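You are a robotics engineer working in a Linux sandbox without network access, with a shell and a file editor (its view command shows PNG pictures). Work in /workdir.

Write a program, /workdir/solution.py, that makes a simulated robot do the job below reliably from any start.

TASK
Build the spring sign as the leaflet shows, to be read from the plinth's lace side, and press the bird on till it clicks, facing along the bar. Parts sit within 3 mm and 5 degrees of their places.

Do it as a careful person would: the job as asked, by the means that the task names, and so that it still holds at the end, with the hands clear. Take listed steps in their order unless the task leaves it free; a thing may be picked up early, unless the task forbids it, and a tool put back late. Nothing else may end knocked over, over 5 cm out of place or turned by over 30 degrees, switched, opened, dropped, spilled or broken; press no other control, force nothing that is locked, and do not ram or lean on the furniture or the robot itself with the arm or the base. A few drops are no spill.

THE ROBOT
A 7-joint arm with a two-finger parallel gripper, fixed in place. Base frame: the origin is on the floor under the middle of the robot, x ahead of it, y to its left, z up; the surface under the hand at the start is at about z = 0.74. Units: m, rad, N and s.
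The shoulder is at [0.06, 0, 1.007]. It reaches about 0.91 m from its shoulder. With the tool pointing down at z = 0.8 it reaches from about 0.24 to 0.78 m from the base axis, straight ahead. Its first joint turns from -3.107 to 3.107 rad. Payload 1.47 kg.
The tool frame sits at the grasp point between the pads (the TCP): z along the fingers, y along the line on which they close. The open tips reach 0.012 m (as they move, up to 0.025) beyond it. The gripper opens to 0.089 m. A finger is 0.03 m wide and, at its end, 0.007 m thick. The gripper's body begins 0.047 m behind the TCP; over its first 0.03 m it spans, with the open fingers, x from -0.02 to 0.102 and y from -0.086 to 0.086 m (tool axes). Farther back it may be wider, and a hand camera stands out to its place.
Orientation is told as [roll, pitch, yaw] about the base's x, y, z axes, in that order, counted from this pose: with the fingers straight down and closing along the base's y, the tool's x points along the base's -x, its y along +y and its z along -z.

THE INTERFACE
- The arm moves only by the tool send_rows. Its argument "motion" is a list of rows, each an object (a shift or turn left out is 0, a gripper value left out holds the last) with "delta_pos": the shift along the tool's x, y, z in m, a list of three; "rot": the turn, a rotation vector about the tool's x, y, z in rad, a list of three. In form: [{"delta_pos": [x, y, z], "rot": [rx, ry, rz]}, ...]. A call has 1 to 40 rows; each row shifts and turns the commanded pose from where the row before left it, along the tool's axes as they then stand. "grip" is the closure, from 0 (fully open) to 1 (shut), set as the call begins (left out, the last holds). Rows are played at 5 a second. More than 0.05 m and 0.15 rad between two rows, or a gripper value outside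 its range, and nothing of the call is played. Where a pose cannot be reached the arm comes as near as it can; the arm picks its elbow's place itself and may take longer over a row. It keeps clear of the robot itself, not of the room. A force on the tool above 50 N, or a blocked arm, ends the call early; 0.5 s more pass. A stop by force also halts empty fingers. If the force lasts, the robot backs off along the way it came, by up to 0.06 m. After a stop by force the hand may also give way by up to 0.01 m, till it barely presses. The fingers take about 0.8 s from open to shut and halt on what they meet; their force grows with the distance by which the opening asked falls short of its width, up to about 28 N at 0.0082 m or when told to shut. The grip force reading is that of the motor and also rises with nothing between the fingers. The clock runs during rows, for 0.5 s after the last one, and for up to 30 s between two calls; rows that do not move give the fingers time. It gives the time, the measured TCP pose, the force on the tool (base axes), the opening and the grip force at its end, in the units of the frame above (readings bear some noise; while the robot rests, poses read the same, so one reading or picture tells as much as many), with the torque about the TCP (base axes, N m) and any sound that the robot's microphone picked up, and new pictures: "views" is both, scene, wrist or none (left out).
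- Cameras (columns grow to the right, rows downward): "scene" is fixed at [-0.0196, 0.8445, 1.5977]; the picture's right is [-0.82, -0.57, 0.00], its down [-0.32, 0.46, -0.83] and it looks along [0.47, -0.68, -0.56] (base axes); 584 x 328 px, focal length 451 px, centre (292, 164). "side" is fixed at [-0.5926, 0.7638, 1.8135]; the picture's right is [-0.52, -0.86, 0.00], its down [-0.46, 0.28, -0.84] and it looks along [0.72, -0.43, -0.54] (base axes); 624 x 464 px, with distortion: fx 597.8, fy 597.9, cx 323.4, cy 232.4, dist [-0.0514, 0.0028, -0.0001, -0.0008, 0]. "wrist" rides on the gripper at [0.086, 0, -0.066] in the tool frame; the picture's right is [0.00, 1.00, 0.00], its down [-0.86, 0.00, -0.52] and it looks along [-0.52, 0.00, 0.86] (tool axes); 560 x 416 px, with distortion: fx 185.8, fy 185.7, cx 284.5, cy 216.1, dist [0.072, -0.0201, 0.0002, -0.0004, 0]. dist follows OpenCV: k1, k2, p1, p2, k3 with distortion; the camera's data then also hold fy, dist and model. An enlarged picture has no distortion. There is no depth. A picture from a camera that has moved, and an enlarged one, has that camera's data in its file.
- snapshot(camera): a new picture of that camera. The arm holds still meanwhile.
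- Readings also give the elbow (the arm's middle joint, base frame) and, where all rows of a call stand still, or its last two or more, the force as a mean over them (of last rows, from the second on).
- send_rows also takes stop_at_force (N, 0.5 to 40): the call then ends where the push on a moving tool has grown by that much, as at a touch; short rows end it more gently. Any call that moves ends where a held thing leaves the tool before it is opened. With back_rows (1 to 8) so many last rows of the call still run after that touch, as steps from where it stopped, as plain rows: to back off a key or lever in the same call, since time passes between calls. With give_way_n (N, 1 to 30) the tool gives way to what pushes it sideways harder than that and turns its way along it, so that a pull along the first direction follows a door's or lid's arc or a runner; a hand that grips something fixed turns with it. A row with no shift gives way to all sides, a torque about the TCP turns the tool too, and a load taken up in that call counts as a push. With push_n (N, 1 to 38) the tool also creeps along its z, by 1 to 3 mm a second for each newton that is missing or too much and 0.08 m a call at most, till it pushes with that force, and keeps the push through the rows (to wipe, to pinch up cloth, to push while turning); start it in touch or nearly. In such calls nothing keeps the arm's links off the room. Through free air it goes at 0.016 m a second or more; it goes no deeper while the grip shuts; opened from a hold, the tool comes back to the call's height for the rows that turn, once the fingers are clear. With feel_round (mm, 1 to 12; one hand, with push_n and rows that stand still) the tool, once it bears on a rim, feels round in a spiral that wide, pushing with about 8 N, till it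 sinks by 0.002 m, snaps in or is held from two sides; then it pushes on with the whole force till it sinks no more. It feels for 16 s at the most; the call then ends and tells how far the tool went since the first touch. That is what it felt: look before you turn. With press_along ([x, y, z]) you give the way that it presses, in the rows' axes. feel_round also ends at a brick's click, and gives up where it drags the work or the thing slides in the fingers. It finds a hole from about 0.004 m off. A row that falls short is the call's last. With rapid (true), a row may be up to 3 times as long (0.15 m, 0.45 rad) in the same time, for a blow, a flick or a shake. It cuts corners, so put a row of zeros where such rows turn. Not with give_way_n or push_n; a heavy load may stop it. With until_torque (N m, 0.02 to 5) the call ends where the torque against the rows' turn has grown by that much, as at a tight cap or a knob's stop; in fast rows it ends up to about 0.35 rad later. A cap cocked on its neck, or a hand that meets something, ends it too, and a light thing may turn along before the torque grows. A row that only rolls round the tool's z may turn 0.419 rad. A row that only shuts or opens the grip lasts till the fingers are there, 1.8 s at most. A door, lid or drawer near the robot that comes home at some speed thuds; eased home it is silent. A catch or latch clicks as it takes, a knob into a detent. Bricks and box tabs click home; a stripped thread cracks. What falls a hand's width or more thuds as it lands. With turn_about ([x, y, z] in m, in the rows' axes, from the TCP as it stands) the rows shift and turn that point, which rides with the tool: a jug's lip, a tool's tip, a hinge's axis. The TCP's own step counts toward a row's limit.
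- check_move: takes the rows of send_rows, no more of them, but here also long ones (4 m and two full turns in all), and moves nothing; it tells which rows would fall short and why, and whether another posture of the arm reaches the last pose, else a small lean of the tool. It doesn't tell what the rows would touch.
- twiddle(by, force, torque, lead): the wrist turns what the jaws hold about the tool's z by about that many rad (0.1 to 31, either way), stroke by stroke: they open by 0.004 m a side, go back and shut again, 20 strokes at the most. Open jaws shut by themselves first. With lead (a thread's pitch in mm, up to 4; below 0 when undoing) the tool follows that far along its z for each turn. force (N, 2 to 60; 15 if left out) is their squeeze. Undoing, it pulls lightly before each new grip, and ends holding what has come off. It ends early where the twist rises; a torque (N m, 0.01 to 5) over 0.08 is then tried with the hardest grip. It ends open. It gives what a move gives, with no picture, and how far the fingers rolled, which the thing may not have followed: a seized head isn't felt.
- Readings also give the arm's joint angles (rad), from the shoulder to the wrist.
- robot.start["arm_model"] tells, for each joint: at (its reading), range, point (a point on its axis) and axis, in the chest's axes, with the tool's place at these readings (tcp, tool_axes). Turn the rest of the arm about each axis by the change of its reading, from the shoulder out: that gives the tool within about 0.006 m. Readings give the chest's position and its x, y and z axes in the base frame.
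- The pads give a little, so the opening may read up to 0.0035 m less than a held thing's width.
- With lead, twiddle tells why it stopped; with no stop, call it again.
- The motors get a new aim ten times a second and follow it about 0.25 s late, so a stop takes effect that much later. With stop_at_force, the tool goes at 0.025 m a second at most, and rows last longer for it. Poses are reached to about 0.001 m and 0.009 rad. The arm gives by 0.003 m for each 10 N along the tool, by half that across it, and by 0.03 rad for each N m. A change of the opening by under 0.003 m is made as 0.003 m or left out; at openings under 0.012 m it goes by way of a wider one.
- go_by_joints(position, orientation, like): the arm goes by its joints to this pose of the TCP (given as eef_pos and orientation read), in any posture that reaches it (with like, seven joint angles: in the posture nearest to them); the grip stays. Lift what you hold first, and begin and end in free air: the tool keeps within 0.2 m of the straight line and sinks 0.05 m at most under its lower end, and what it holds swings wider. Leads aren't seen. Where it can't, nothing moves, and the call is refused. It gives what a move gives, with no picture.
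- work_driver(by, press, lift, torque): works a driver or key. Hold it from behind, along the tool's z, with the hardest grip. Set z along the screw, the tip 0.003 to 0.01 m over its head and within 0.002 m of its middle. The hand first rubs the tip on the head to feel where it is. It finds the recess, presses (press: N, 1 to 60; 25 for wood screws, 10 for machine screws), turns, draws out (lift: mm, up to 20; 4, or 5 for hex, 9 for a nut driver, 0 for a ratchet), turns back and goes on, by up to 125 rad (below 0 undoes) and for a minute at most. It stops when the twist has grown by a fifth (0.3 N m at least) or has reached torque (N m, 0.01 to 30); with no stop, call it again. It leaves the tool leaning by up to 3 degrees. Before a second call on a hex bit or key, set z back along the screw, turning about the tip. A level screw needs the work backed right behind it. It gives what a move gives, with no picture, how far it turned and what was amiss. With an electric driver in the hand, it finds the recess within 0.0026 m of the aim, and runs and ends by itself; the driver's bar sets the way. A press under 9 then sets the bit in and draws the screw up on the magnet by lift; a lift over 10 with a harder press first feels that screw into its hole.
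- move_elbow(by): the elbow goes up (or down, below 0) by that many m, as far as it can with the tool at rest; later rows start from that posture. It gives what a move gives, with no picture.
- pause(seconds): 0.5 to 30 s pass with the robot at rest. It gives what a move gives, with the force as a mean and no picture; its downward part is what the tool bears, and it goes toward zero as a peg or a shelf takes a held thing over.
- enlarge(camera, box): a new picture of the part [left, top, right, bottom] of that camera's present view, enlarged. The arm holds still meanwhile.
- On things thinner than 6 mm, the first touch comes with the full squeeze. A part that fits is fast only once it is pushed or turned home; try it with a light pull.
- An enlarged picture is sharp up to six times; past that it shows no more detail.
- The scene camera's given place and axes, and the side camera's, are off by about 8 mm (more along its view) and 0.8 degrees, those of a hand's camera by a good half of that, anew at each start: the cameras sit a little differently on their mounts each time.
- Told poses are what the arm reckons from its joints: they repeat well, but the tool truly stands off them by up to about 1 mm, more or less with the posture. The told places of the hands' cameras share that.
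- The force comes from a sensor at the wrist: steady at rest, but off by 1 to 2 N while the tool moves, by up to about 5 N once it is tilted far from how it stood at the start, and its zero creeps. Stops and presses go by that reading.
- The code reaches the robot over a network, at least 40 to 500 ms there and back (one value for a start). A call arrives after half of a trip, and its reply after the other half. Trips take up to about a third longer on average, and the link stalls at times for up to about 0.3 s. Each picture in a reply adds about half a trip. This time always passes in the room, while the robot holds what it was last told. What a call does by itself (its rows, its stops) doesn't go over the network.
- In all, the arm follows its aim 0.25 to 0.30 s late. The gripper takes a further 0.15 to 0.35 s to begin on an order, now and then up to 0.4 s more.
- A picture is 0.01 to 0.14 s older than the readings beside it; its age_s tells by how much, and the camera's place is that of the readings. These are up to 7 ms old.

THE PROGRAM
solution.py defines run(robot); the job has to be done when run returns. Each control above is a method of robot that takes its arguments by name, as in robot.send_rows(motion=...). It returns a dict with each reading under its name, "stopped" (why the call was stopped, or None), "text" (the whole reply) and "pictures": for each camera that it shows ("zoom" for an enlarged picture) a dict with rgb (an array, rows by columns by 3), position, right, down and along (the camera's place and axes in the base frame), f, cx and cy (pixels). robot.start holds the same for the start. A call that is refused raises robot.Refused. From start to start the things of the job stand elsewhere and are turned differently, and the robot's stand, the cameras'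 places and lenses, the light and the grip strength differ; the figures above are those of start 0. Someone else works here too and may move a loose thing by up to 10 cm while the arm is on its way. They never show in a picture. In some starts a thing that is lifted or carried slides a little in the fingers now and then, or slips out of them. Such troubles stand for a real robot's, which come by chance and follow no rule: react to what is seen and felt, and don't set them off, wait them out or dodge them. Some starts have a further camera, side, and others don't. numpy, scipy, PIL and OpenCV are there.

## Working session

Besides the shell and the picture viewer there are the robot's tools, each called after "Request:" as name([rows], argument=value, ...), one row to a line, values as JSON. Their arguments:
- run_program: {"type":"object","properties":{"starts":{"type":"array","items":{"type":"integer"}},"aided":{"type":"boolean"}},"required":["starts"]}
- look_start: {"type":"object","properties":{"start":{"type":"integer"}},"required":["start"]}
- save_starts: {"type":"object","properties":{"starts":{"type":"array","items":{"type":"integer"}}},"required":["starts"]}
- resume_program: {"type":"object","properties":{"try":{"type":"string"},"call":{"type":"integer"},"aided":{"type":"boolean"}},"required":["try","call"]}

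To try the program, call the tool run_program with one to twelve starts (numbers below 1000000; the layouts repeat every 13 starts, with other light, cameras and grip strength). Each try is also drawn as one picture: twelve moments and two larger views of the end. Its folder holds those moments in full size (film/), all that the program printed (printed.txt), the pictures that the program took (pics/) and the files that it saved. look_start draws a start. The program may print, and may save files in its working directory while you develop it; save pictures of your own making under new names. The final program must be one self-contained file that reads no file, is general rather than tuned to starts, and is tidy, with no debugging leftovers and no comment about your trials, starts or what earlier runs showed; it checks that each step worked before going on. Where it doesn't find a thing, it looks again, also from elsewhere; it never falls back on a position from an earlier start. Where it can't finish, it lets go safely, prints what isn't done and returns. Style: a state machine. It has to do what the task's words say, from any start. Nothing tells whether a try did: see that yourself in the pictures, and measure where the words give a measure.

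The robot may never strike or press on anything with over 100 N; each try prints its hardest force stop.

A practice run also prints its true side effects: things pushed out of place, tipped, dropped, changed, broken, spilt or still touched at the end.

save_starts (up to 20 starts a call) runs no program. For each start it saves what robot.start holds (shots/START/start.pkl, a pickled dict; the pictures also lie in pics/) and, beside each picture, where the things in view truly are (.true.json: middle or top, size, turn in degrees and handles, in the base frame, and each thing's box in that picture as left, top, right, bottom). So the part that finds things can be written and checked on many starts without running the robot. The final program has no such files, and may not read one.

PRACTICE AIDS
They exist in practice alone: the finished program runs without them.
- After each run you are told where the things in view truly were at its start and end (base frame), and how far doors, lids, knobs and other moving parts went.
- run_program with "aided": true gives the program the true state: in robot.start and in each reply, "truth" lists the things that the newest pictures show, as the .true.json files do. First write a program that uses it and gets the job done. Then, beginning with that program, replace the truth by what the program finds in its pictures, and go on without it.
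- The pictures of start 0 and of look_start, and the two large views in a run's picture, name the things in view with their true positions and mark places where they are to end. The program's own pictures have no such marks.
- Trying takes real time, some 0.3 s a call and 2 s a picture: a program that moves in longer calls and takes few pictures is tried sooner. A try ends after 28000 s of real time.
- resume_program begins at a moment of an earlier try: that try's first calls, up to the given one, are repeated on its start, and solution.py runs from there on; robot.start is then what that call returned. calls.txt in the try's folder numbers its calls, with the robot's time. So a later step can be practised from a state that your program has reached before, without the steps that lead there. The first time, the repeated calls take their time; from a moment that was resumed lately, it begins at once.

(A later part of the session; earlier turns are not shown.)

View /workdir/runs/002_start1/pics/000_scene.png

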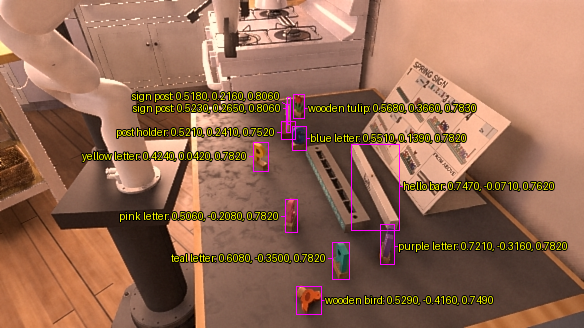

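View /workdir/runs/002_start1/pics/000_wrist.png

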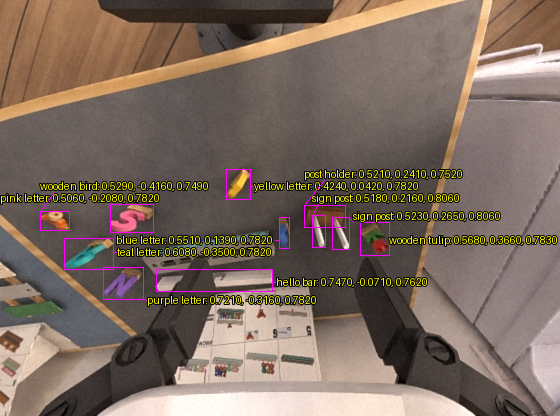

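```bash
cd /workdir; cat > lay.py <<'E'
import json,glob,pickle,numpy as np
for s in range(20):
    T={}
    for f in glob.glob(f'shots/{s}/pics/*.true.json'):
        for t in json.load(open(f))['things']:
            T[(t['name'],tuple(t['centre']))]=t
    d=pickle.load(open(f'shots/{s}/start.pkl','rb'))
    print('START',s,d['eef_pos'],d['orientation'],'chest',d['chest position'],{k:(v['rgb'].shape[:2],round(v['f']),np.round(v['position'],2).tolist()) for k,v in d['pictures'].items()})
    for k in sorted(T):
        t=T[k];print('   ',t['name'].ljust(14),t['centre'],t['size'],t['yaw'],t['tilt'],t['foot_top_z'],{a:b for a,b in t.items() if a not in('name','centre','size','yaw','tilt','foot_top_z','box')} or '')
E
python3 lay.py
```

```text
START 0 [0.4873, -0.2179, 0.9934] [0.0, 0.0, 0.0] chest [-0.0001, -0.0, 1.007] {'scene': ((328, 584), 451, [-0.02, 0.84, 1.6]), 'wrist': ((416, 560), 186, [0.4, -0.22, 1.06]), 'side': ((464, 624), 598, [-0.59, 0.76, 1.81])}
    blue letter    [0.553, 0.27, 0.782] [0.044, 0.02, 0.083] 149.0 0 [0.74, 0.823] 
    hello bar      [0.707, 0.036, 0.762] [0.344, 0.022, 0.045] -83.0 0 [0.74, 0.785] 
    pink letter    [0.819, -0.216, 0.782] [0.044, 0.02, 0.084] 98.0 0 [0.74, 0.824] 
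    purple letter  [0.603, -0.372, 0.782] [0.044, 0.02, 0.084] -102.0 0 [0.74, 0.823] 
    sign plinth    [0.637, 0.005, 0.756] [0.35, 0.066, 0.032] -79.0 0 [0.74, 0.772] 
    sign post      [0.647, 0.361, 0.806] [0.012, 0.012, 0.12] -83.0 0 [0.746, 0.866] 
    sign post      [0.653, 0.312, 0.806] [0.012, 0.012, 0.12] -83.0 0 [0.746, 0.866] 
    teal letter    [0.64, -0.251, 0.782] [0.044, 0.02, 0.084] -117.0 0 [0.74, 0.823] 
    wooden bird    [0.748, -0.291, 0.749] [0.055, 0.022, 0.044] -129.0 99 [0.734, 0.764] 
    wooden tulip   [0.376, 0.057, 0.783] [0.044, 0.02, 0.086] -104.0 0 [0.74, 0.825] 
    yellow letter  [0.482, 0.239, 0.782] [0.044, 0.02, 0.084] 58.0 0 [0.74, 0.823] 
START 1 [0.365, 0.1427, 1.0854] [0.0, 0.0, 0.004] chest [-0.0002, 0.0001, 1.0071] {'scene': ((328, 584), 332, [0.48, -0.8, 1.39]), 'wrist': ((416, 560), 186, [0.28, 0.14, 1.15]), 'side': ((464, 624), 598, [-0.17, -1.55, 2.28])}
    blue letter    [0.551, 0.139, 0.782] [0.044, 0.02, 0.083] 9.0 0 [0.74, 0.823] 
    hello bar      [0.747, -0.071, 0.762] [0.344, 0.022, 0.045] -85.0 0 [0.74, 0.785] 
    pink letter    [0.506, -0.208, 0.782] [0.044, 0.02, 0.084] -110.0 0 [0.74, 0.824] 
    post holder    [0.521, 0.241, 0.752] [0.09, 0.044, 0.024] -96.0 0 [0.74, 0.764] 
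    purple letter  [0.721, -0.316, 0.782] [0.044, 0.02, 0.084] -111.0 0 [0.74, 0.823] 
    sign post      [0.518, 0.216, 0.806] [0.012, 0.012, 0.12] -96.0 0 [0.746, 0.866] 
    sign post      [0.523, 0.265, 0.806] [0.012, 0.012, 0.12] -96.0 0 [0.746, 0.866] 
    teal letter    [0.608, -0.35, 0.782] [0.044, 0.02, 0.084] 102.0 0 [0.74, 0.823] 
    wooden bird    [0.529, -0.416, 0.749] [0.055, 0.022, 0.044] 50.0 99 [0.734, 0.764] 
    wooden tulip   [0.568, 0.366, 0.783] [0.044, 0.02, 0.086] 129.0 0 [0.74, 0.825] 
    yellow letter  [0.424, 0.042, 0.782] [0.044, 0.02, 0.084] -44.0 0 [0.74, 0.823] 
START 2 [0.3916, 0.3632, 1.0882] [0.0, 0.0, 0.0] chest [-0.0001, 0.0002, 1.0072] {'scene': ((328, 584), 391, [0.27, -0.43, 1.59]), 'wrist': ((416, 560), 186, [0.31, 0.36, 1.16]), 'side': ((464, 624), 598, [0.0, -0.82, 2.17])}
    blue letter    [0.451, 0.189, 0.782] [0.044, 0.02, 0.083] 66.0 0 [0.74, 0.823] 
    hello bar      [0.73, 0.09, 0.762] [0.344, 0.022, 0.045] -79.0 0 [0.74, 0.785] 
    pink letter    [0.657, -0.208, 0.782] [0.044, 0.02, 0.084] 3.0 0 [0.74, 0.824] 
    post holder    [0.559, 0.359, 0.752] [0.09, 0.044, 0.024] -44.0 0 [0.74, 0.764] 
    purple letter  [0.809, -0.271, 0.782] [0.044, 0.02, 0.084] -5.0 0 [0.74, 0.823] 
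    sign post      [0.541, 0.376, 0.806] [0.012, 0.012, 0.12] -44.0 0 [0.746, 0.866] 
    sign post      [0.577, 0.342, 0.806] [0.012, 0.012, 0.12] -44.0 0 [0.746, 0.866] 
    teal letter    [0.543, -0.079, 0.782] [0.044, 0.02, 0.084] 56.0 0 [0.74, 0.823] 
    wooden bird    [0.578, -0.156, 0.749] [0.055, 0.022, 0.044] 67.0 99 [0.734, 0.764] 
    wooden tulip   [0.496, 0.151, 0.783] [0.044, 0.02, 0.086] 170.0 0 [0.74, 0.825] 
    yellow letter  [0.558, 0.254, 0.782] [0.044, 0.02, 0.084] -121.0 0 [0.74, 0.823] 
START 3 [0.463, -0.0047, 0.9892] [-0.002, -0.002, 0.002] chest [0.0, -0.0, 1.0068] {'scene': ((328, 584), 340, [0.33, -0.62, 1.53]), 'wrist': ((416, 560), 186, [0.38, -0.01, 1.06]), 'side': ((464, 624), 598, [0.08, -1.31, 1.79])}
    blue letter    [0.466, 0.137, 0.782] [0.044, 0.02, 0.083] 150.0 0 [0.74, 0.823] 
    hello bar      [0.755, 0.028, 0.762] [0.344, 0.022, 0.045] -79.0 0 [0.74, 0.785] 
    pink letter    [0.58, -0.269, 0.782] [0.044, 0.02, 0.084] 137.0 0 [0.74, 0.824] 
    purple letter  [0.636, -0.334, 0.782] [0.044, 0.02, 0.084] -55.0 0 [0.74, 0.823] 
    sign plinth    [0.637, 0.005, 0.756] [0.35, 0.066, 0.032] -79.0 0 [0.74, 0.772] 
    sign post      [0.688, 0.361, 0.806] [0.012, 0.012, 0.12] -52.0 0 [0.746, 0.866] 
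    sign post      [0.719, 0.322, 0.806] [0.012, 0.012, 0.12] -52.0 0 [0.746, 0.866] 
    teal letter    [0.721, -0.254, 0.782] [0.044, 0.02, 0.084] 50.0 0 [0.74, 0.823] 
    wooden bird    [0.446, -0.183, 0.749] [0.055, 0.022, 0.044] -165.0 99 [0.734, 0.764] 
    wooden tulip   [0.642, 0.306, 0.783] [0.044, 0.02, 0.086] -149.0 0 [0.74, 0.825] 
    yellow letter  [0.502, 0.19, 0.782] [0.044, 0.02, 0.084] 10.0 0 [0.74, 0.823] 
START 4 [0.4074, 0.2205, 1.0695] [0.002, 0.0, -0.003] chest [-0.0, 0.0, 1.0072] {'scene': ((328, 584), 327, [0.5, -0.67, 1.61]), 'wrist': ((416, 560), 186, [0.32, 0.22, 1.14]), 'side': ((464, 624), 598, [0.07, -1.11, 2.15])}
    blue letter    [0.485, 0.404, 0.782] [0.044, 0.02, 0.083] 144.0 0 [0.74, 0.823] 
    hello bar      [0.701, 0.109, 0.762] [0.344, 0.022, 0.045] -73.0 0 [0.74, 0.785] 
    pink letter    [0.757, -0.272, 0.782] [0.044, 0.02, 0.084] -124.0 0 [0.74, 0.824] 
    post holder    [0.59, 0.358, 0.752] [0.09, 0.044, 0.024] -114.0 0 [0.74, 0.764] 
    purple letter  [0.607, -0.231, 0.782] [0.044, 0.02, 0.084] 127.0 0 [0.74, 0.823] 
    sign plinth    [0.637, 0.075, 0.756] [0.35, 0.066, 0.032] -79.0 0 [0.74, 0.772] 
    sign post      [0.58, 0.336, 0.806] [0.012, 0.012, 0.12] -114.0 0 [0.746, 0.866] 
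    sign post      [0.601, 0.381, 0.806] [0.012, 0.012, 0.12] -114.0 0 [0.746, 0.866] 
    teal letter    [0.55, -0.368, 0.782] [0.044, 0.02, 0.084] 177.0 0 [0.74, 0.823] 
    wooden bird    [0.864, -0.159, 0.749] [0.055, 0.022, 0.044] -78.0 99 [0.734, 0.764] 
    wooden tulip   [0.446, 0.331, 0.783] [0.044, 0.02, 0.086] 84.0 0 [0.74, 0.825] 
    yellow letter  [0.473, 0.268, 0.782] [0.044, 0.02, 0.084] 143.0 0 [0.74, 0.823] 
START 5 [0.3885, -0.0492, 1.0722] [0.0, 0.0, 0.002] chest [0.0, 0.0001, 1.0071] {'scene': ((328, 584), 451, [0.28, -1.05, 1.69]), 'wrist': ((416, 560), 186, [0.3, -0.05, 1.14]), 'side': ((464, 624), 598, [0.03, 0.85, 1.69])}
    blue letter    [0.811, 0.329, 0.782] [0.044, 0.02, 0.083] -153.0 0 [0.74, 0.823] 
    hello bar      [0.715, -0.007, 0.762] [0.344, 0.022, 0.045] -87.0 0 [0.74, 0.785] 
    pink letter    [0.553, -0.446, 0.782] [0.044, 0.02, 0.084] -110.0 0 [0.74, 0.824] 
    purple letter  [0.719, -0.25, 0.782] [0.044, 0.02, 0.084] 101.0 0 [0.74, 0.823] 
    sign plinth    [0.637, 0.005, 0.756] [0.35, 0.066, 0.032] -79.0 0 [0.74, 0.772] 
    sign post      [0.66, 0.282, 0.806] [0.012, 0.012, 0.12] -57.0 0 [0.746, 0.866] 
    sign post      [0.687, 0.24, 0.806] [0.012, 0.012, 0.12] -57.0 0 [0.746, 0.866] 
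    teal letter    [0.596, -0.363, 0.782] [0.044, 0.02, 0.084] -23.0 0 [0.74, 0.823] 
    wooden bird    [0.418, -0.189, 0.749] [0.055, 0.022, 0.044] -158.0 99 [0.734, 0.764] 
    wooden tulip   [0.39, 0.064, 0.783] [0.044, 0.02, 0.086] 149.0 0 [0.74, 0.825] 
    yellow letter  [0.609, 0.403, 0.782] [0.044, 0.02, 0.084] -80.0 0 [0.74, 0.823] 
START 6 [0.4728, 0.2472, 0.9858] [-0.002, 0.0, -0.002] chest [-0.0002, 0.0001, 1.0071] {'scene': ((328, 584), 451, [0.1, -0.79, 1.78]), 'wrist': ((416, 560), 186, [0.39, 0.25, 1.05]), 'side': ((464, 624), 598, [-0.36, -1.58, 2.06])}
    blue letter    [0.702, 0.274, 0.782] [0.044, 0.02, 0.083] -140.0 0 [0.74, 0.823] 
    hello bar      [0.704, 0.066, 0.762] [0.344, 0.022, 0.045] -65.0 0 [0.74, 0.785] 
    pink letter    [0.803, -0.265, 0.782] [0.044, 0.02, 0.084] -74.0 0 [0.74, 0.824] 
    post holder    [0.629, 0.317, 0.752] [0.09, 0.044, 0.024] -74.0 0 [0.74, 0.764] 
    purple letter  [0.581, -0.308, 0.782] [0.044, 0.02, 0.084] 117.0 0 [0.74, 0.823] 
    sign plinth    [0.637, 0.004, 0.756] [0.35, 0.066, 0.032] -79.0 0 [0.74, 0.772] 
    sign post      [0.622, 0.341, 0.806] [0.012, 0.012, 0.12] -74.0 0 [0.746, 0.866] 
    sign post      [0.636, 0.293, 0.806] [0.012, 0.012, 0.12] -74.0 0 [0.746, 0.866] 
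    teal letter    [0.756, -0.17, 0.782] [0.044, 0.02, 0.084] 152.0 0 [0.74, 0.823] 
    wooden bird    [0.512, -0.132, 0.749] [0.055, 0.022, 0.044] 56.0 99 [0.734, 0.764] 
    wooden tulip   [0.473, 0.181, 0.783] [0.044, 0.02, 0.086] -97.0 0 [0.74, 0.825] 
    yellow letter  [0.397, 0.264, 0.782] [0.044, 0.02, 0.084] -98.0 0 [0.74, 0.823] 
START 7 [0.4539, 0.0907, 1.0074] [0.0, 0.0, 0.0] chest [-0.0, 0.0001, 1.007] {'scene': ((328, 584), 352, [0.18, -0.63, 1.49]), 'wrist': ((416, 560), 186, [0.37, 0.09, 1.07]), 'side': ((464, 624), 598, [-0.14, -1.12, 1.96])}
    blue letter    [0.745, 0.4, 0.782] [0.044, 0.02, 0.083] -85.0 0 [0.74, 0.823] 
    hello bar      [0.699, -0.01, 0.762] [0.344, 0.022, 0.045] -79.0 0 [0.74, 0.785] 
    pink letter    [0.597, -0.405, 0.782] [0.044, 0.02, 0.084] -148.0 0 [0.74, 0.824] 
    post holder    [0.669, 0.333, 0.752] [0.09, 0.044, 0.024] -42.0 0 [0.74, 0.764] 
    purple letter  [0.669, -0.257, 0.782] [0.044, 0.02, 0.084] 23.0 0 [0.74, 0.823] 
    sign plinth    [0.637, 0.005, 0.756] [0.35, 0.066, 0.032] -79.0 0 [0.74, 0.772] 
    sign post      [0.651, 0.35, 0.806] [0.012, 0.012, 0.12] -42.0 0 [0.746, 0.866] 
    sign post      [0.688, 0.316, 0.806] [0.012, 0.012, 0.12] -42.0 0 [0.746, 0.866] 
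    teal letter    [0.523, -0.121, 0.782] [0.044, 0.02, 0.084] -20.0 0 [0.74, 0.823] 
    wooden bird    [0.8, -0.219, 0.749] [0.055, 0.022, 0.044] -40.0 99 [0.734, 0.764] 
    wooden tulip   [0.487, 0.278, 0.783] [0.044, 0.02, 0.086] 31.0 0 [0.74, 0.825] 
    yellow letter  [0.42, 0.15, 0.782] [0.044, 0.02, 0.084] -131.0 0 [0.74, 0.823] 
START 8 [0.3487, 0.0871, 1.0527] [0.005, -0.002, 0.0] chest [0.0, 0.0001, 1.0068] {'scene': ((328, 584), 353, [0.4, -0.51, 1.61]), 'wrist': ((416, 560), 186, [0.26, 0.09, 1.12]), 'side': ((464, 624), 598, [0.18, -0.93, 2.19])}
    blue letter    [0.478, 0.201, 0.782] [0.044, 0.02, 0.083] 52.0 0 [0.74, 0.823] 
    hello bar      [0.752, -0.052, 0.762] [0.344, 0.022, 0.045] -85.0 0 [0.74, 0.785] 
    pink letter    [0.855, -0.228, 0.782] [0.044, 0.02, 0.084] 65.0 0 [0.74, 0.824] 
    purple letter  [0.478, -0.08, 0.782] [0.044, 0.02, 0.084] -67.0 0 [0.74, 0.823] 
    sign plinth    [0.637, 0.005, 0.756] [0.35, 0.066, 0.032] -79.0 0 [0.74, 0.772] 
    sign post      [0.689, 0.293, 0.806] [0.012, 0.012, 0.12] -82.0 0 [0.746, 0.866] 
    sign post      [0.696, 0.244, 0.806] [0.012, 0.012, 0.12] -82.0 0 [0.746, 0.866] 
    teal letter    [0.533, -0.15, 0.782] [0.044, 0.02, 0.084] -135.0 0 [0.74, 0.823] 
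    wooden bird    [0.488, -0.22, 0.749] [0.055, 0.022, 0.044] -176.0 99 [0.734, 0.764] 
    wooden tulip   [0.421, -0.026, 0.783] [0.044, 0.02, 0.086] 103.0 0 [0.74, 0.825] 
    yellow letter  [0.812, 0.355, 0.782] [0.044, 0.02, 0.084] 130.0 0 [0.74, 0.823] 
START 9 [0.4264, -0.3218, 1.0602] [0.0, -0.002, 0.002] chest [0.0001, 0.0, 1.0071] {'scene': ((328, 584), 319, [0.18, 0.52, 1.53]), 'wrist': ((416, 560), 186, [0.34, -0.32, 1.13]), 'side': ((464, 624), 598, [0.01, 0.78, 2.25])}
    blue letter    [0.568, 0.285, 0.782] [0.044, 0.02, 0.083] -56.0 0 [0.74, 0.823] 
    hello bar      [0.716, -0.028, 0.762] [0.344, 0.022, 0.045] -75.0 0 [0.74, 0.785] 
    pink letter    [0.696, -0.269, 0.782] [0.044, 0.02, 0.084] -128.0 0 [0.74, 0.824] 
    purple letter  [0.626, -0.347, 0.782] [0.044, 0.02, 0.084] -82.0 0 [0.74, 0.823] 
    sign post      [0.702, 0.212, 0.806] [0.012, 0.012, 0.12] -89.0 0 [0.746, 0.866] 
    sign post      [0.702, 0.262, 0.806] [0.012, 0.012, 0.12] -89.0 0 [0.746, 0.866] 
    teal letter    [0.58, -0.182, 0.782] [0.044, 0.02, 0.084] 88.0 0 [0.74, 0.823] 
    wooden bird    [0.468, -0.321, 0.749] [0.055, 0.022, 0.044] 66.0 99 [0.734, 0.764] 
    wooden tulip   [0.353, 0.199, 0.783] [0.044, 0.02, 0.086] 132.0 0 [0.74, 0.825] 
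    yellow letter  [0.451, 0.385, 0.782] [0.044, 0.02, 0.084] 77.0 0 [0.74, 0.823] 
START 10 [0.3896, 0.0408, 1.0847] [0.002, 0.0, -0.002] chest [-0.0, -0.0001, 1.007] {'scene': ((328, 584), 443, [-0.02, 0.42, 1.4]), 'wrist': ((416, 560), 186, [0.3, 0.04, 1.15]), 'side': ((464, 624), 509, [0.31, -0.79, 1.4])}
    blue letter    [0.543, 0.208, 0.782] [0.044, 0.02, 0.083] -90.0 0 [0.74, 0.823] 
    hello bar      [0.755, 0.027, 0.762] [0.344, 0.022, 0.045] -79.0 0 [0.74, 0.785] 
    pink letter    [0.651, -0.283, 0.782] [0.044, 0.02, 0.084] 78.0 0 [0.74, 0.824] 
    purple letter  [0.45, -0.256, 0.782] [0.044, 0.02, 0.084] -15.0 0 [0.74, 0.823] 
    sign plinth    [0.637, 0.004, 0.756] [0.35, 0.066, 0.032] -79.0 0 [0.74, 0.772] 
    sign post      [0.697, 0.304, 0.806] [0.012, 0.012, 0.12] -78.0 0 [0.746, 0.866] 
    sign post      [0.708, 0.255, 0.806] [0.012, 0.012, 0.12] -78.0 0 [0.746, 0.866] 
    teal letter    [0.66, -0.406, 0.782] [0.044, 0.02, 0.084] 21.0 0 [0.74, 0.823] 
    wooden bird    [0.46, -0.099, 0.749] [0.055, 0.022, 0.044] -96.0 99 [0.734, 0.764] 
    wooden tulip   [0.445, 0.112, 0.783] [0.044, 0.02, 0.086] 50.0 0 [0.74, 0.825] 
    yellow letter  [0.599, 0.35, 0.782] [0.044, 0.02, 0.084] -151.0 0 [0.74, 0.823] 
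START 11 [0.4354, 0.1698, 0.9875] [0.0, 0.0, 0.0] chest [0.0, 0.0001, 1.007] {'scene': ((328, 584), 319, [0.38, -0.76, 1.61]), 'wrist': ((416, 560), 186, [0.35, 0.17, 1.05]), 'side': ((464, 624), 598, [0.24, -1.25, 2.16])}
    blue letter    [0.605, 0.339, 0.782] [0.044, 0.02, 0.083] 53.0 0 [0.74, 0.823] 
    hello bar      [0.715, -0.086, 0.762] [0.344, 0.022, 0.045] -87.0 0 [0.74, 0.785] 
    pink letter    [0.615, -0.313, 0.782] [0.044, 0.02, 0.084] -73.0 0 [0.74, 0.824] 
    post holder    [0.804, 0.226, 0.752] [0.09, 0.044, 0.024] -44.0 0 [0.74, 0.764] 
    purple letter  [0.465, -0.365, 0.782] [0.044, 0.02, 0.084] 50.0 0 [0.74, 0.823] 
    sign plinth    [0.637, -0.066, 0.756] [0.35, 0.066, 0.032] -79.0 0 [0.74, 0.772] 
    sign post      [0.786, 0.244, 0.806] [0.012, 0.012, 0.12] -44.0 0 [0.746, 0.866] 
    sign post      [0.822, 0.209, 0.806] [0.012, 0.012, 0.12] -44.0 0 [0.746, 0.866] 
    teal letter    [0.576, -0.485, 0.782] [0.044, 0.02, 0.084] -151.0 0 [0.74, 0.823] 
    wooden bird    [0.617, -0.421, 0.749] [0.055, 0.022, 0.044] -51.0 99 [0.734, 0.764] 
    wooden tulip   [0.481, 0.168, 0.783] [0.044, 0.02, 0.086] -151.0 0 [0.74, 0.825] 
    yellow letter  [0.469, 0.066, 0.782] [0.044, 0.02, 0.084] -107.0 0 [0.74, 0.823] 
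START 12 [0.4652, 0.1594, 1.0461] [0.0, 0.0, 0.0] chest [0.0002, -0.0, 1.0072] {'scene': ((328, 584), 390, [0.44, -0.85, 1.37]), 'wrist': ((416, 560), 186, [0.38, 0.16, 1.11]), 'side': ((464, 624), 598, [-0.13, 0.87, 1.54])}
    blue letter    [0.426, 0.365, 0.782] [0.044, 0.02, 0.083] -175.0 0 [0.74, 0.823] 
    hello bar      [0.694, 0.019, 0.762] [0.344, 0.022, 0.045] -77.0 0 [0.74, 0.785] 
    pink letter    [0.516, -0.262, 0.782] [0.044, 0.02, 0.084] -110.0 0 [0.74, 0.824] 
    post holder    [0.579, 0.325, 0.752] [0.09, 0.044, 0.024] -67.0 0 [0.74, 0.764] 
    purple letter  [0.587, -0.197, 0.782] [0.044, 0.02, 0.084] 75.0 0 [0.74, 0.823] 
    sign plinth    [0.637, 0.005, 0.756] [0.35, 0.066, 0.032] -79.0 0 [0.74, 0.772] 
    sign post      [0.57, 0.348, 0.806] [0.012, 0.012, 0.12] -67.0 0 [0.746, 0.866] 
    sign post      [0.589, 0.302, 0.806] [0.012, 0.012, 0.12] -67.0 0 [0.746, 0.866] 
    teal letter    [0.599, -0.376, 0.782] [0.044, 0.02, 0.084] 53.0 0 [0.74, 0.823] 
    wooden bird    [0.746, -0.341, 0.749] [0.055, 0.022, 0.044] 20.0 99 [0.734, 0.764] 
    wooden tulip   [0.468, 0.159, 0.783] [0.044, 0.02, 0.086] -81.0 0 [0.74, 0.825] 
    yellow letter  [0.654, 0.429, 0.782] [0.044, 0.02, 0.084] 43.0 0 [0.74, 0.823] 
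START 13 [0.4541, 0.0839, 0.9901] [0.001, 0.0, 0.0] chest [0.0001, -0.0002, 1.0071] {'scene': ((328, 584), 404, [0.24, -0.78, 1.36]), 'wrist': ((416, 560), 186, [0.37, 0.08, 1.06]), 'side': ((464, 624), 598, [0.12, -1.08, 2.14])}
    blue letter    [0.553, 0.27, 0.782] [0.044, 0.02, 0.083] 149.0 0 [0.74, 0.823] 
    hello bar      [0.707, 0.036, 0.762] [0.344, 0.022, 0.045] -83.0 0 [0.74, 0.785] 
    pink letter    [0.819, -0.216, 0.782] [0.044, 0.02, 0.084] 98.0 0 [0.74, 0.824] 
    post holder    [0.65, 0.337, 0.752] [0.09, 0.044, 0.024] -83.0 0 [0.74, 0.764] 
    purple letter  [0.603, -0.372, 0.782] [0.044, 0.02, 0.084] -102.0 0 [0.74, 0.823] 
    sign plinth    [0.637, 0.005, 0.756] [0.35, 0.066, 0.032] -79.0 0 [0.74, 0.772] 
    sign post      [0.647, 0.361, 0.806] [0.012, 0.012, 0.12] -83.0 0 [0.746, 0.866] 
    sign post      [0.653, 0.312, 0.806] [0.012, 0.012, 0.12] -83.0 0 [0.746, 0.866] 
    teal letter    [0.64, -0.251, 0.782] [0.044, 0.02, 0.084] -117.0 0 [0.74, 0.823] 
    wooden bird    [0.748, -0.291, 0.749] [0.055, 0.022, 0.044] -129.0 99 [0.734, 0.764] 
    wooden tulip   [0.376, 0.057, 0.783] [0.044, 0.02, 0.086] -104.0 0 [0.74, 0.825] 
    yellow letter  [0.482, 0.239, 0.782] [0.044, 0.02, 0.084] 58.0 0 [0.74, 0.823] 
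START 14 [0.3978, 0.2357, 1.0647] [-0.002, 0.0, -0.002] chest [0.0002, 0.0002, 1.0069] {'scene': ((328, 584), 444, [0.25, -0.75, 1.91]), 'wrist': ((416, 560), 186, [0.31, 0.24, 1.13]), 'side': ((464, 624), 598, [-0.07, -1.62, 2.26])}
    blue letter    [0.552, 0.139, 0.782] [0.044, 0.02, 0.083] 9.0 0 [0.74, 0.823] 
    hello bar      [0.747, -0.071, 0.762] [0.344, 0.022, 0.045] -85.0 0 [0.74, 0.785] 
    pink letter    [0.506, -0.209, 0.782] [0.044, 0.02, 0.084] -110.0 0 [0.74, 0.824] 
    post holder    [0.521, 0.24, 0.752] [0.09, 0.044, 0.024] -96.0 0 [0.74, 0.764] 
    purple letter  [0.72, -0.317, 0.782] [0.044, 0.02, 0.084] -111.0 0 [0.74, 0.823] 
    sign post      [0.518, 0.216, 0.806] [0.012, 0.012, 0.12] -96.0 0 [0.746, 0.866] 
    sign post      [0.523, 0.265, 0.806] [0.012, 0.012, 0.12] -96.0 0 [0.746, 0.866] 
    teal letter    [0.608, -0.35, 0.782] [0.044, 0.02, 0.084] 102.0 0 [0.74, 0.823] 
    wooden bird    [0.529, -0.417, 0.749] [0.055, 0.022, 0.044] 50.0 99 [0.734, 0.764] 
    wooden tulip   [0.568, 0.366, 0.783] [0.044, 0.02, 0.086] 129.0 0 [0.74, 0.825] 
    yellow letter  [0.424, 0.042, 0.782] [0.044, 0.02, 0.084] -44.0 0 [0.74, 0.823] 
START 15 [0.4435, 0.2968, 1.0417] [-0.002, 0.0, 0.0] chest [-0.0, 0.0, 1.0069] {'scene': ((328, 584), 360, [0.42, -0.46, 1.62]), 'wrist': ((416, 560), 186, [0.36, 0.3, 1.11]), 'side': ((464, 624), 598, [0.28, -0.88, 2.22])}
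    blue letter    [0.451, 0.189, 0.782] [0.044, 0.02, 0.083] 66.0 0 [0.74, 0.823] 
    hello bar      [0.73, 0.09, 0.762] [0.344, 0.022, 0.045] -79.0 0 [0.74, 0.785] 
    pink letter    [0.657, -0.208, 0.782] [0.044, 0.02, 0.084] 3.0 0 [0.74, 0.824] 
    post holder    [0.559, 0.359, 0.752] [0.09, 0.044, 0.024] -44.0 0 [0.74, 0.764] 
    purple letter  [0.809, -0.271, 0.782] [0.044, 0.02, 0.084] -5.0 0 [0.74, 0.823] 
    sign plinth    [0.673, 0.04, 0.756] [0.35, 0.066, 0.032] -79.0 0 [0.74, 0.772] 
    sign post      [0.541, 0.376, 0.806] [0.012, 0.012, 0.12] -44.0 0 [0.746, 0.866] 
    sign post      [0.577, 0.342, 0.806] [0.012, 0.012, 0.12] -44.0 0 [0.746, 0.866] 
    teal letter    [0.543, -0.079, 0.782] [0.044, 0.02, 0.084] 56.0 0 [0.74, 0.823] 
    wooden bird    [0.578, -0.156, 0.749] [0.055, 0.022, 0.044] 67.0 99 [0.734, 0.764] 
    wooden tulip   [0.496, 0.151, 0.783] [0.044, 0.02, 0.086] 170.0 0 [0.74, 0.825] 
    yellow letter  [0.558, 0.254, 0.782] [0.044, 0.02, 0.084] -121.0 0 [0.74, 0.823] 
START 16 [0.2754, -0.3268, 1.0873] [0.0, 0.0, 0.0] chest [0.0001, 0.0, 1.0069] {'scene': ((328, 584), 431, [-0.01, 0.37, 1.5]), 'wrist': ((416, 560), 186, [0.19, -0.33, 1.15]), 'side': ((464, 624), 530, [0.36, -0.76, 1.41])}
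    blue letter    [0.466, 0.137, 0.782] [0.044, 0.02, 0.083] 150.0 0 [0.74, 0.823] 
    hello bar      [0.755, 0.027, 0.762] [0.344, 0.022, 0.045] -79.0 0 [0.74, 0.785] 
    pink letter    [0.58, -0.269, 0.782] [0.044, 0.02, 0.084] 137.0 0 [0.74, 0.824] 
    purple letter  [0.636, -0.334, 0.782] [0.044, 0.02, 0.084] -55.0 0 [0.74, 0.823] 
    sign post      [0.688, 0.361, 0.806] [0.012, 0.012, 0.12] -52.0 0 [0.746, 0.866] 
    sign post      [0.719, 0.322, 0.806] [0.012, 0.012, 0.12] -52.0 0 [0.746, 0.866] 
    teal letter    [0.721, -0.254, 0.782] [0.044, 0.02, 0.084] 50.0 0 [0.74, 0.823] 
    wooden bird    [0.446, -0.183, 0.749] [0.055, 0.022, 0.044] -165.0 99 [0.734, 0.764] 
    wooden tulip   [0.642, 0.306, 0.783] [0.044, 0.02, 0.086] -149.0 0 [0.74, 0.825] 
    yellow letter  [0.502, 0.19, 0.782] [0.044, 0.02, 0.084] 10.0 0 [0.74, 0.823] 
START 17 [0.496, -0.0419, 1.0157] [0.0, 0.0, 0.001] chest [0.0001, 0.0002, 1.0071] {'scene': ((328, 584), 451, [-0.12, 0.85, 1.56]), 'wrist': ((416, 560), 186, [0.41, -0.04, 1.08]), 'side': ((464, 624), 598, [-0.56, 1.5, 2.01])}
    blue letter    [0.485, 0.404, 0.782] [0.044, 0.02, 0.083] 144.0 0 [0.74, 0.823] 
    hello bar      [0.701, 0.109, 0.762] [0.344, 0.022, 0.045] -73.0 0 [0.74, 0.785] 
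    pink letter    [0.757, -0.272, 0.782] [0.044, 0.02, 0.084] -124.0 0 [0.74, 0.824] 
    purple letter  [0.607, -0.231, 0.782] [0.044, 0.02, 0.084] 127.0 0 [0.74, 0.823] 
    sign plinth    [0.637, 0.075, 0.756] [0.35, 0.066, 0.032] -79.0 0 [0.74, 0.772] 
    sign post      [0.58, 0.336, 0.806] [0.012, 0.012, 0.12] -114.0 0 [0.746, 0.866] 
    sign post      [0.6, 0.382, 0.806] [0.012, 0.012, 0.12] -114.0 0 [0.746, 0.866] 
    teal letter    [0.55, -0.367, 0.782] [0.044, 0.02, 0.084] 177.0 0 [0.74, 0.823] 
    wooden bird    [0.864, -0.159, 0.749] [0.055, 0.022, 0.044] -78.0 99 [0.734, 0.764] 
    wooden tulip   [0.446, 0.331, 0.783] [0.044, 0.02, 0.086] 84.0 0 [0.74, 0.825] 
    yellow letter  [0.473, 0.268, 0.782] [0.044, 0.02, 0.084] 143.0 0 [0.74, 0.823] 
START 18 [0.414, -0.3385, 1.0336] [-0.002, -0.002, 0.002] chest [0.0, 0.0, 1.0071] {'scene': ((328, 584), 410, [0.07, 0.57, 1.46]), 'wrist': ((416, 560), 186, [0.33, -0.34, 1.1]), 'side': ((464, 624), 598, [-0.31, 1.05, 1.88])}
    blue letter    [0.811, 0.328, 0.782] [0.044, 0.02, 0.083] -153.0 0 [0.74, 0.823] 
    hello bar      [0.715, -0.007, 0.762] [0.344, 0.022, 0.045] -87.0 0 [0.74, 0.785] 
    pink letter    [0.553, -0.446, 0.782] [0.044, 0.02, 0.084] -110.0 0 [0.74, 0.824] 
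    purple letter  [0.719, -0.25, 0.782] [0.044, 0.02, 0.084] 101.0 0 [0.74, 0.823] 
    sign post      [0.66, 0.282, 0.806] [0.012, 0.012, 0.12] -57.0 0 [0.746, 0.866] 
    sign post      [0.687, 0.24, 0.806] [0.012, 0.012, 0.12] -57.0 0 [0.746, 0.866] 
    teal letter    [0.596, -0.363, 0.782] [0.044, 0.02, 0.084] -23.0 0 [0.74, 0.823] 
    wooden bird    [0.418, -0.189, 0.749] [0.055, 0.022, 0.044] -158.0 99 [0.734, 0.764] 
    wooden tulip   [0.39, 0.064, 0.783] [0.044, 0.02, 0.086] 149.0 0 [0.74, 0.825] 
    yellow letter  [0.609, 0.403, 0.782] [0.044, 0.02, 0.084] -80.0 0 [0.74, 0.823] 
START 19 [0.5333, -0.0083, 1.0247] [-0.002, 0.0, 0.002] chest [-0.0002, 0.0002, 1.0069] {'scene': ((328, 584), 374, [0.53, -0.74, 1.44]), 'wrist': ((416, 560), 186, [0.45, -0.01, 1.09]), 'side': ((464, 624), 471, [0.29, 0.6, 1.44])}
    blue letter    [0.702, 0.274, 0.782] [0.044, 0.02, 0.083] -140.0 0 [0.74, 0.823] 
    hello bar      [0.704, 0.066, 0.762] [0.344, 0.022, 0.045] -65.0 0 [0.74, 0.785] 
    pink letter    [0.803, -0.265, 0.782] [0.044, 0.02, 0.084] -74.0 0 [0.74, 0.824] 
    post holder    [0.629, 0.317, 0.752] [0.09, 0.044, 0.024] -74.0 0 [0.74, 0.764] 
    purple letter  [0.581, -0.308, 0.782] [0.044, 0.02, 0.084] 117.0 0 [0.74, 0.823] 
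    sign plinth    [0.637, 0.005, 0.756] [0.35, 0.066, 0.032] -79.0 0 [0.74, 0.772] 
    sign post      [0.622, 0.341, 0.806] [0.012, 0.012, 0.12] -74.0 0 [0.746, 0.866] 
    sign post      [0.636, 0.293, 0.806] [0.012, 0.012, 0.12] -74.0 0 [0.746, 0.866] 
    spring sign leaflet [0.921, 0.03, 0.873] [0.42, 0.193, 0.265] -81.0 0 [0.74, 1.005] 
    teal letter    [0.756, -0.169, 0.782] [0.044, 0.02, 0.084] 152.0 0 [0.74, 0.823] 
    wooden bird    [0.512, -0.132, 0.749] [0.055, 0.022, 0.044] 56.0 99 [0.734, 0.764] 
    wooden tulip   [0.473, 0.181, 0.783] [0.044, 0.02, 0.086] -97.0 0 [0.74, 0.825] 
    yellow letter  [0.397, 0.264, 0.782] [0.044, 0.02, 0.084] -98.0 0 [0.74, 0.823] 
```

```bash
cd /workdir; cat > solution.py <<'E'
import numpy as np
def run(robot):
    print([m for m in dir(robot) if not m.startswith('_')])
    for cam,box in [('side',[190,135,340,275]),('side',[195,140,270,210]),('side',[260,140,335,210]),('side',[210,200,285,275]),('side',[265,185,340,260]),('side',[270,230,385,310]),('side',[200,255,300,340]),('side',[340,195,450,260]),('scene',[120,70,250,230]),('scene',[250,115,360,175]),('scene',[165,210,290,285])]:
        r=robot.enlarge(camera=cam,box=box)
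        print(r['text'], {k:(v if k!='rgb' else v.shape) for k,v in r['pictures']['zoom'].items()})
E
```

```text
(no output)
```

Request:
run_program(starts=[0], aided=true)

```text
start 0: the program ran to its end; ended at 3 s after 11 calls; force stops 0; side effects: none; picture: runs/003_start0/film.png
truly, at the start (base frame, m): pink letter middle [0.819, -0.216, 0.782], turned 98.0 degrees; yellow letter middle [0.482, 0.239, 0.782], turned 58.0 degrees; teal letter middle [0.64, -0.251, 0.782], turned -117.0 degrees; wooden tulip middle [0.376, 0.057, 0.783], turned -104.0 degrees; purple letter middle [0.603, -0.372, 0.782], turned -102.0 degrees; blue letter middle [0.553, 0.27, 0.782], turned 149.0 degrees; sign post middle [0.647, 0.361, 0.806], turned -83.0 degrees; sign post middle [0.653, 0.312, 0.806], turned -83.0 degrees; hello bar middle [0.707, 0.036, 0.762], turned -83.0 degrees; wooden bird middle [0.748, -0.291, 0.749], turned -129.0 degrees; sign plinth middle [0.637, 0.005, 0.756], turned -79.0 degrees
truly, at the end (base frame, m): pink letter middle [0.819, -0.216, 0.782], turned 98.0 degrees; yellow letter middle [0.482, 0.239, 0.782], turned 58.0 degrees; teal letter middle [0.64, -0.251, 0.782], turned -117.0 degrees; wooden tulip middle [0.376, 0.057, 0.783], turned -104.0 degrees; purple letter middle [0.603, -0.372, 0.782], turned -102.0 degrees; blue letter middle [0.553, 0.27, 0.782], turned 149.0 degrees; sign post middle [0.647, 0.361, 0.806], turned -83.0 degrees; sign post middle [0.653, 0.312, 0.806], turned -83.0 degrees; hello bar middle [0.707, 0.036, 0.762], turned -83.0 degrees; wooden bird middle [0.748, -0.291, 0.749], turned -129.0 degrees; sign plinth middle [0.637, 0.005, 0.756], turned -79.0 degrees
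4, 'cy': 604.9, 'age_s': 0.047, 'rgb': (458, 624, 3)}
6.11 times; it has an f, cx and cy of its own {'position': array([-0.5926,  0.7638,  1.8135]), 'right': array([-0.5158, -0.8567,  0.    ]), 'down': array([-0.463 ,  0.2788, -0.8414]), 'along': array([ 0.7208, -0.434 , -0.5405]), 'f': 3651.5, 'cx': 776.0, 'cy': 197.8, 'age_s': 0.03, 'rgb': (458, 624, 3)}
6.12 times; it has an f, cx and cy of its own {'position': array([-0.5926,  0.7638,  1.8135]), 'right': array([-0.5158, -0.8567,  0.    ]), 'down': array([-0.463 ,  0.2788, -0.8414]), 'along': array([ 0.7208, -0.434 , -0.5405]), 'f': 3655.7, 'cx': 440.0, 'cy': 289.7, 'age_s': 0.037, 'rgb': (458, 624, 3)}
5.42 times; it has an f, cx and cy of its own {'position': array([-0.5926,  0.7638,  1.8135]), 'right': array([-0.5158, -0.8567,  0.    ]), 'down': array([-0.463 ,  0.2788, -0.8414]), 'along': array([ 0.7208, -0.434 , -0.5405]), 'f': 3239.1, 'cx': 289.7, 'cy': 25.1, 'age_s': 0.043, 'rgb': (458, 624, 3)}
5.37 times; it has an f, cx and cy of its own {'position': array([-0.5926,  0.7638,  1.8135]), 'right': array([-0.5158, -0.8567,  0.    ]), 'down': array([-0.463 ,  0.2788, -0.8414]), 'along': array([ 0.7208, -0.434 , -0.5405]), 'f': 3210.0, 'cx': 707.2, 'cy': -121.4, 'age_s': 0.05, 'rgb': (458, 624, 3)}
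5.65 times; it has an f, cx and cy of its own {'position': array([-0.5926,  0.7638,  1.8135]), 'right': array([-0.5158, -0.8567,  0.    ]), 'down': array([-0.463 ,  0.2788, -0.8414]), 'along': array([ 0.7208, -0.434 , -0.5405]), 'f': 3378.2, 'cx': -93.9, 'cy': 256.8, 'age_s': 0.047, 'rgb': (458, 624, 3)}
2.05 times; it has an f, cx and cy of its own {'position': array([-0.0196,  0.8445,  1.5977]), 'right': array([-0.8238, -0.5668,  0.    ]), 'down': array([-0.3198,  0.4648, -0.8257]), 'along': array([ 0.468 , -0.6802, -0.5642]), 'f': 923.7, 'cx': 511.4, 'cy': 192.7, 'age_s': 0.049, 'rgb': (328, 584, 3)}
5.31 times; it has an f, cx and cy of its own {'position': array([-0.0196,  0.8445,  1.5977]), 'right': array([-0.8238, -0.5668,  0.    ]), 'down': array([-0.3198,  0.4648, -0.8257]), 'along': array([ 0.468 , -0.6802, -0.5642]), 'f': 2392.2, 'cx': 223.0, 'cy': 264.9, 'age_s': 0.055, 'rgb': (328, 584, 3)}
4.37 times; it has an f, cx and cy of its own {'position': array([-0.0196,  0.8445,  1.5977]), 'right': array([-0.8238, -0.5668,  0.    ]), 'down': array([-0.3198,  0.4648, -0.8257]), 'along': array([ 0.468 , -0.6802, -0.5642]), 'f': 1970.6, 'cx': 574.1, 'cy': -201.2, 'age_s': 0.029, 'rgb': (328, 584, 3)}
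```

```bash
cd /workdir; ls runs/003_start0 runs/003_start0/*; head -c 1500 runs/003_start0/printed.txt; cat runs/003_start0/calls.txt
```

```text
runs/003_start0/calls.txt
runs/003_start0/film.png
runs/003_start0/printed.txt
runs/003_start0/solution.py

runs/003_start0:
calls.txt
film
film.png
pics
printed.txt
solution.py

runs/003_start0/film:
00_0s.png
01_0s.png
02_0s.png
03_0s.png
04_0s.png
05_0s.png
06_3s.png
07_3s.png
08_3s.png
09_3s.png
10_3s.png
11_3s.png

runs/003_start0/pics:
000_scene.json
000_scene.png
000_side.json
000_side.png
000_wrist.json
000_wrist.png
001_zoom.json
001_zoom.png
002_zoom.json
002_zoom.png
003_zoom.json
003_zoom.png
004_zoom.json
004_zoom.png
005_zoom.json
005_zoom.png
006_zoom.json
006_zoom.png
007_zoom.json
007_zoom.png
008_zoom.json
008_zoom.png
009_zoom.json
009_zoom.png
010_zoom.json
010_zoom.png
011_zoom.json
011_zoom.png
['Refused', 'start']
3.26 times; it has an f, cx and cy of its own {'position': array([-0.5926,  0.7638,  1.8135]), 'right': array([-0.5158, -0.8567,  0.    ]), 'down': array([-0.463 ,  0.2788, -0.8414]), 'along': array([ 0.7208, -0.434 , -0.5405]), 'f': 1951.1, 'cx': 503.2, 'cy': 318.9, 'age_s': 0.034, 'rgb': (458, 624, 3)}
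6.53 times; it has an f, cx and cy of its own {'position': array([-0.5926,  0.7638,  1.8135]), 'right': array([-0.5158, -0.8567,  0.    ]), 'down': array([-0.463 ,  0.2788, -0.8414]), 'along': array([ 0.7208, -0.434 , -0.5405]), 'f': 3902.3, 'cx': 906.5, 'cy': 604.7, 'age_s': 0.04, 'rgb': (458, 624, 3)}
6.54 times; it has an f, cx and cy of its own {'position': array([-0.5926,  0.7638,  1.8135]), 'right': array([-0.5158, -0.8567,  0.    ]), 'down': array([-0.463 ,  0.2788, -0.8414]), 'along': array([ 0.7208, -0.434 , -0.5405]), 'f': 3907.0, 'cx': 481.4, 'cy': 604.9, 'age_s': 0.047, 'rgb': (458, 624, 3)}
6.11 times; it has an f, cx and cy of its own {'position': array([-0.5926,  0.7638,  1.8135]), 'right': array([-0.5158, -0.8567,  0.    ]), 'down': array([-0.463 ,  0.2788, -0.8414]), 'along': array([ 0.7208, -0.434 , -0.5405]), 'f': 3651.5, 'cx': 776.0, 'cy': 197.8, 'age_s': 0.03, 'rgb': (458, 624, 3)}
6.12 times; it has an f, cx and cy of its own {'position': array([-0.5926,  0.7638,  1.8135]), 'right': array([-0.5158, -0.8567,  0.    ]), 'down': array([-0.463 ,  0.2788, -0.8414]), 'along': array([ 0.7208, -0.434 , -0.5405]), 'f': 3655.7, 'cx': 440.0, 'c1 0.1 s enlarge
2 0.3 s enlarge
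3 0.6 s enlarge
4 0.8 s enlarge
5 1.1 s enlarge
6 1.3 s enlarge
7 1.6 s enlarge
8 1.8 s enlarge
9 2.0 s enlarge
10 2.3 s enlarge
11 2.5 s enlarge
```

View /workdir/runs/003_start0/film.png

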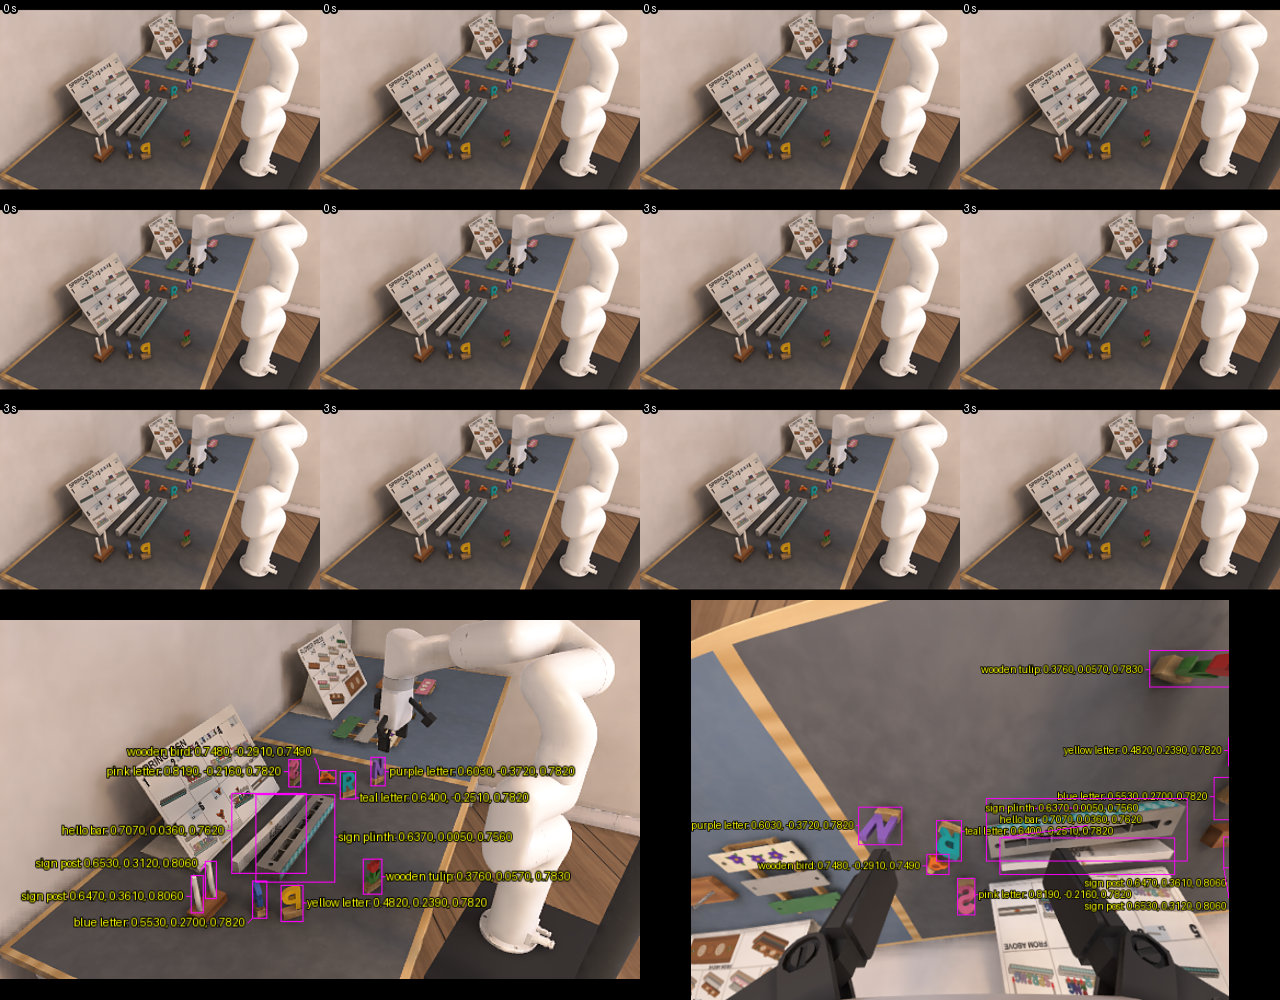

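```bash
cd /workdir; cat > mont.py <<'E'
import sys,cv2,numpy as np
def mont(files,out,cols=2,w=None,label=True):
    ims=[cv2.imread(f) if isinstance(f,str) else f for f in files]
    if w: ims=[cv2.resize(i,(w,int(i.shape[0]*w/i.shape[1])),interpolation=cv2.INTER_CUBIC if w>i.shape[1] else cv2.INTER_AREA) for i in ims]
    H=max(i.shape[0] for i in ims);W=max(i.shape[1] for i in ims)
    rows=(len(ims)+cols-1)//cols
    M=np.zeros((rows*H,cols*W,3),np.uint8)
    for k,i in enumerate(ims):
        r,c=divmod(k,cols);M[r*H:r*H+i.shape[0],c*W:c*W+i.shape[1]]=i
        if label and isinstance(files[k],str): cv2.putText(M,'/'.join(files[k].split('/')[-3::2])[:-4],(c*W+3,r*H+12),0,.4,(0,255,255),1)
    cv2.imwrite(out,M)
if __name__=='__main__':
    mont(sys.argv[4:],sys.argv[1],int(sys.argv[2]),int(sys.argv[3]) or None)
E
mkdir -p v; P=runs/003_start0/pics; python3 mont.py v/a.png 2 800 $P/00[2-5]_zoom.png; python3 mont.py v/b.png 2 800 $P/00[6-8]_zoom.png $P/010_zoom.png $P/011_zoom.png $P/001_zoom.png
```

```text
(no output)
```

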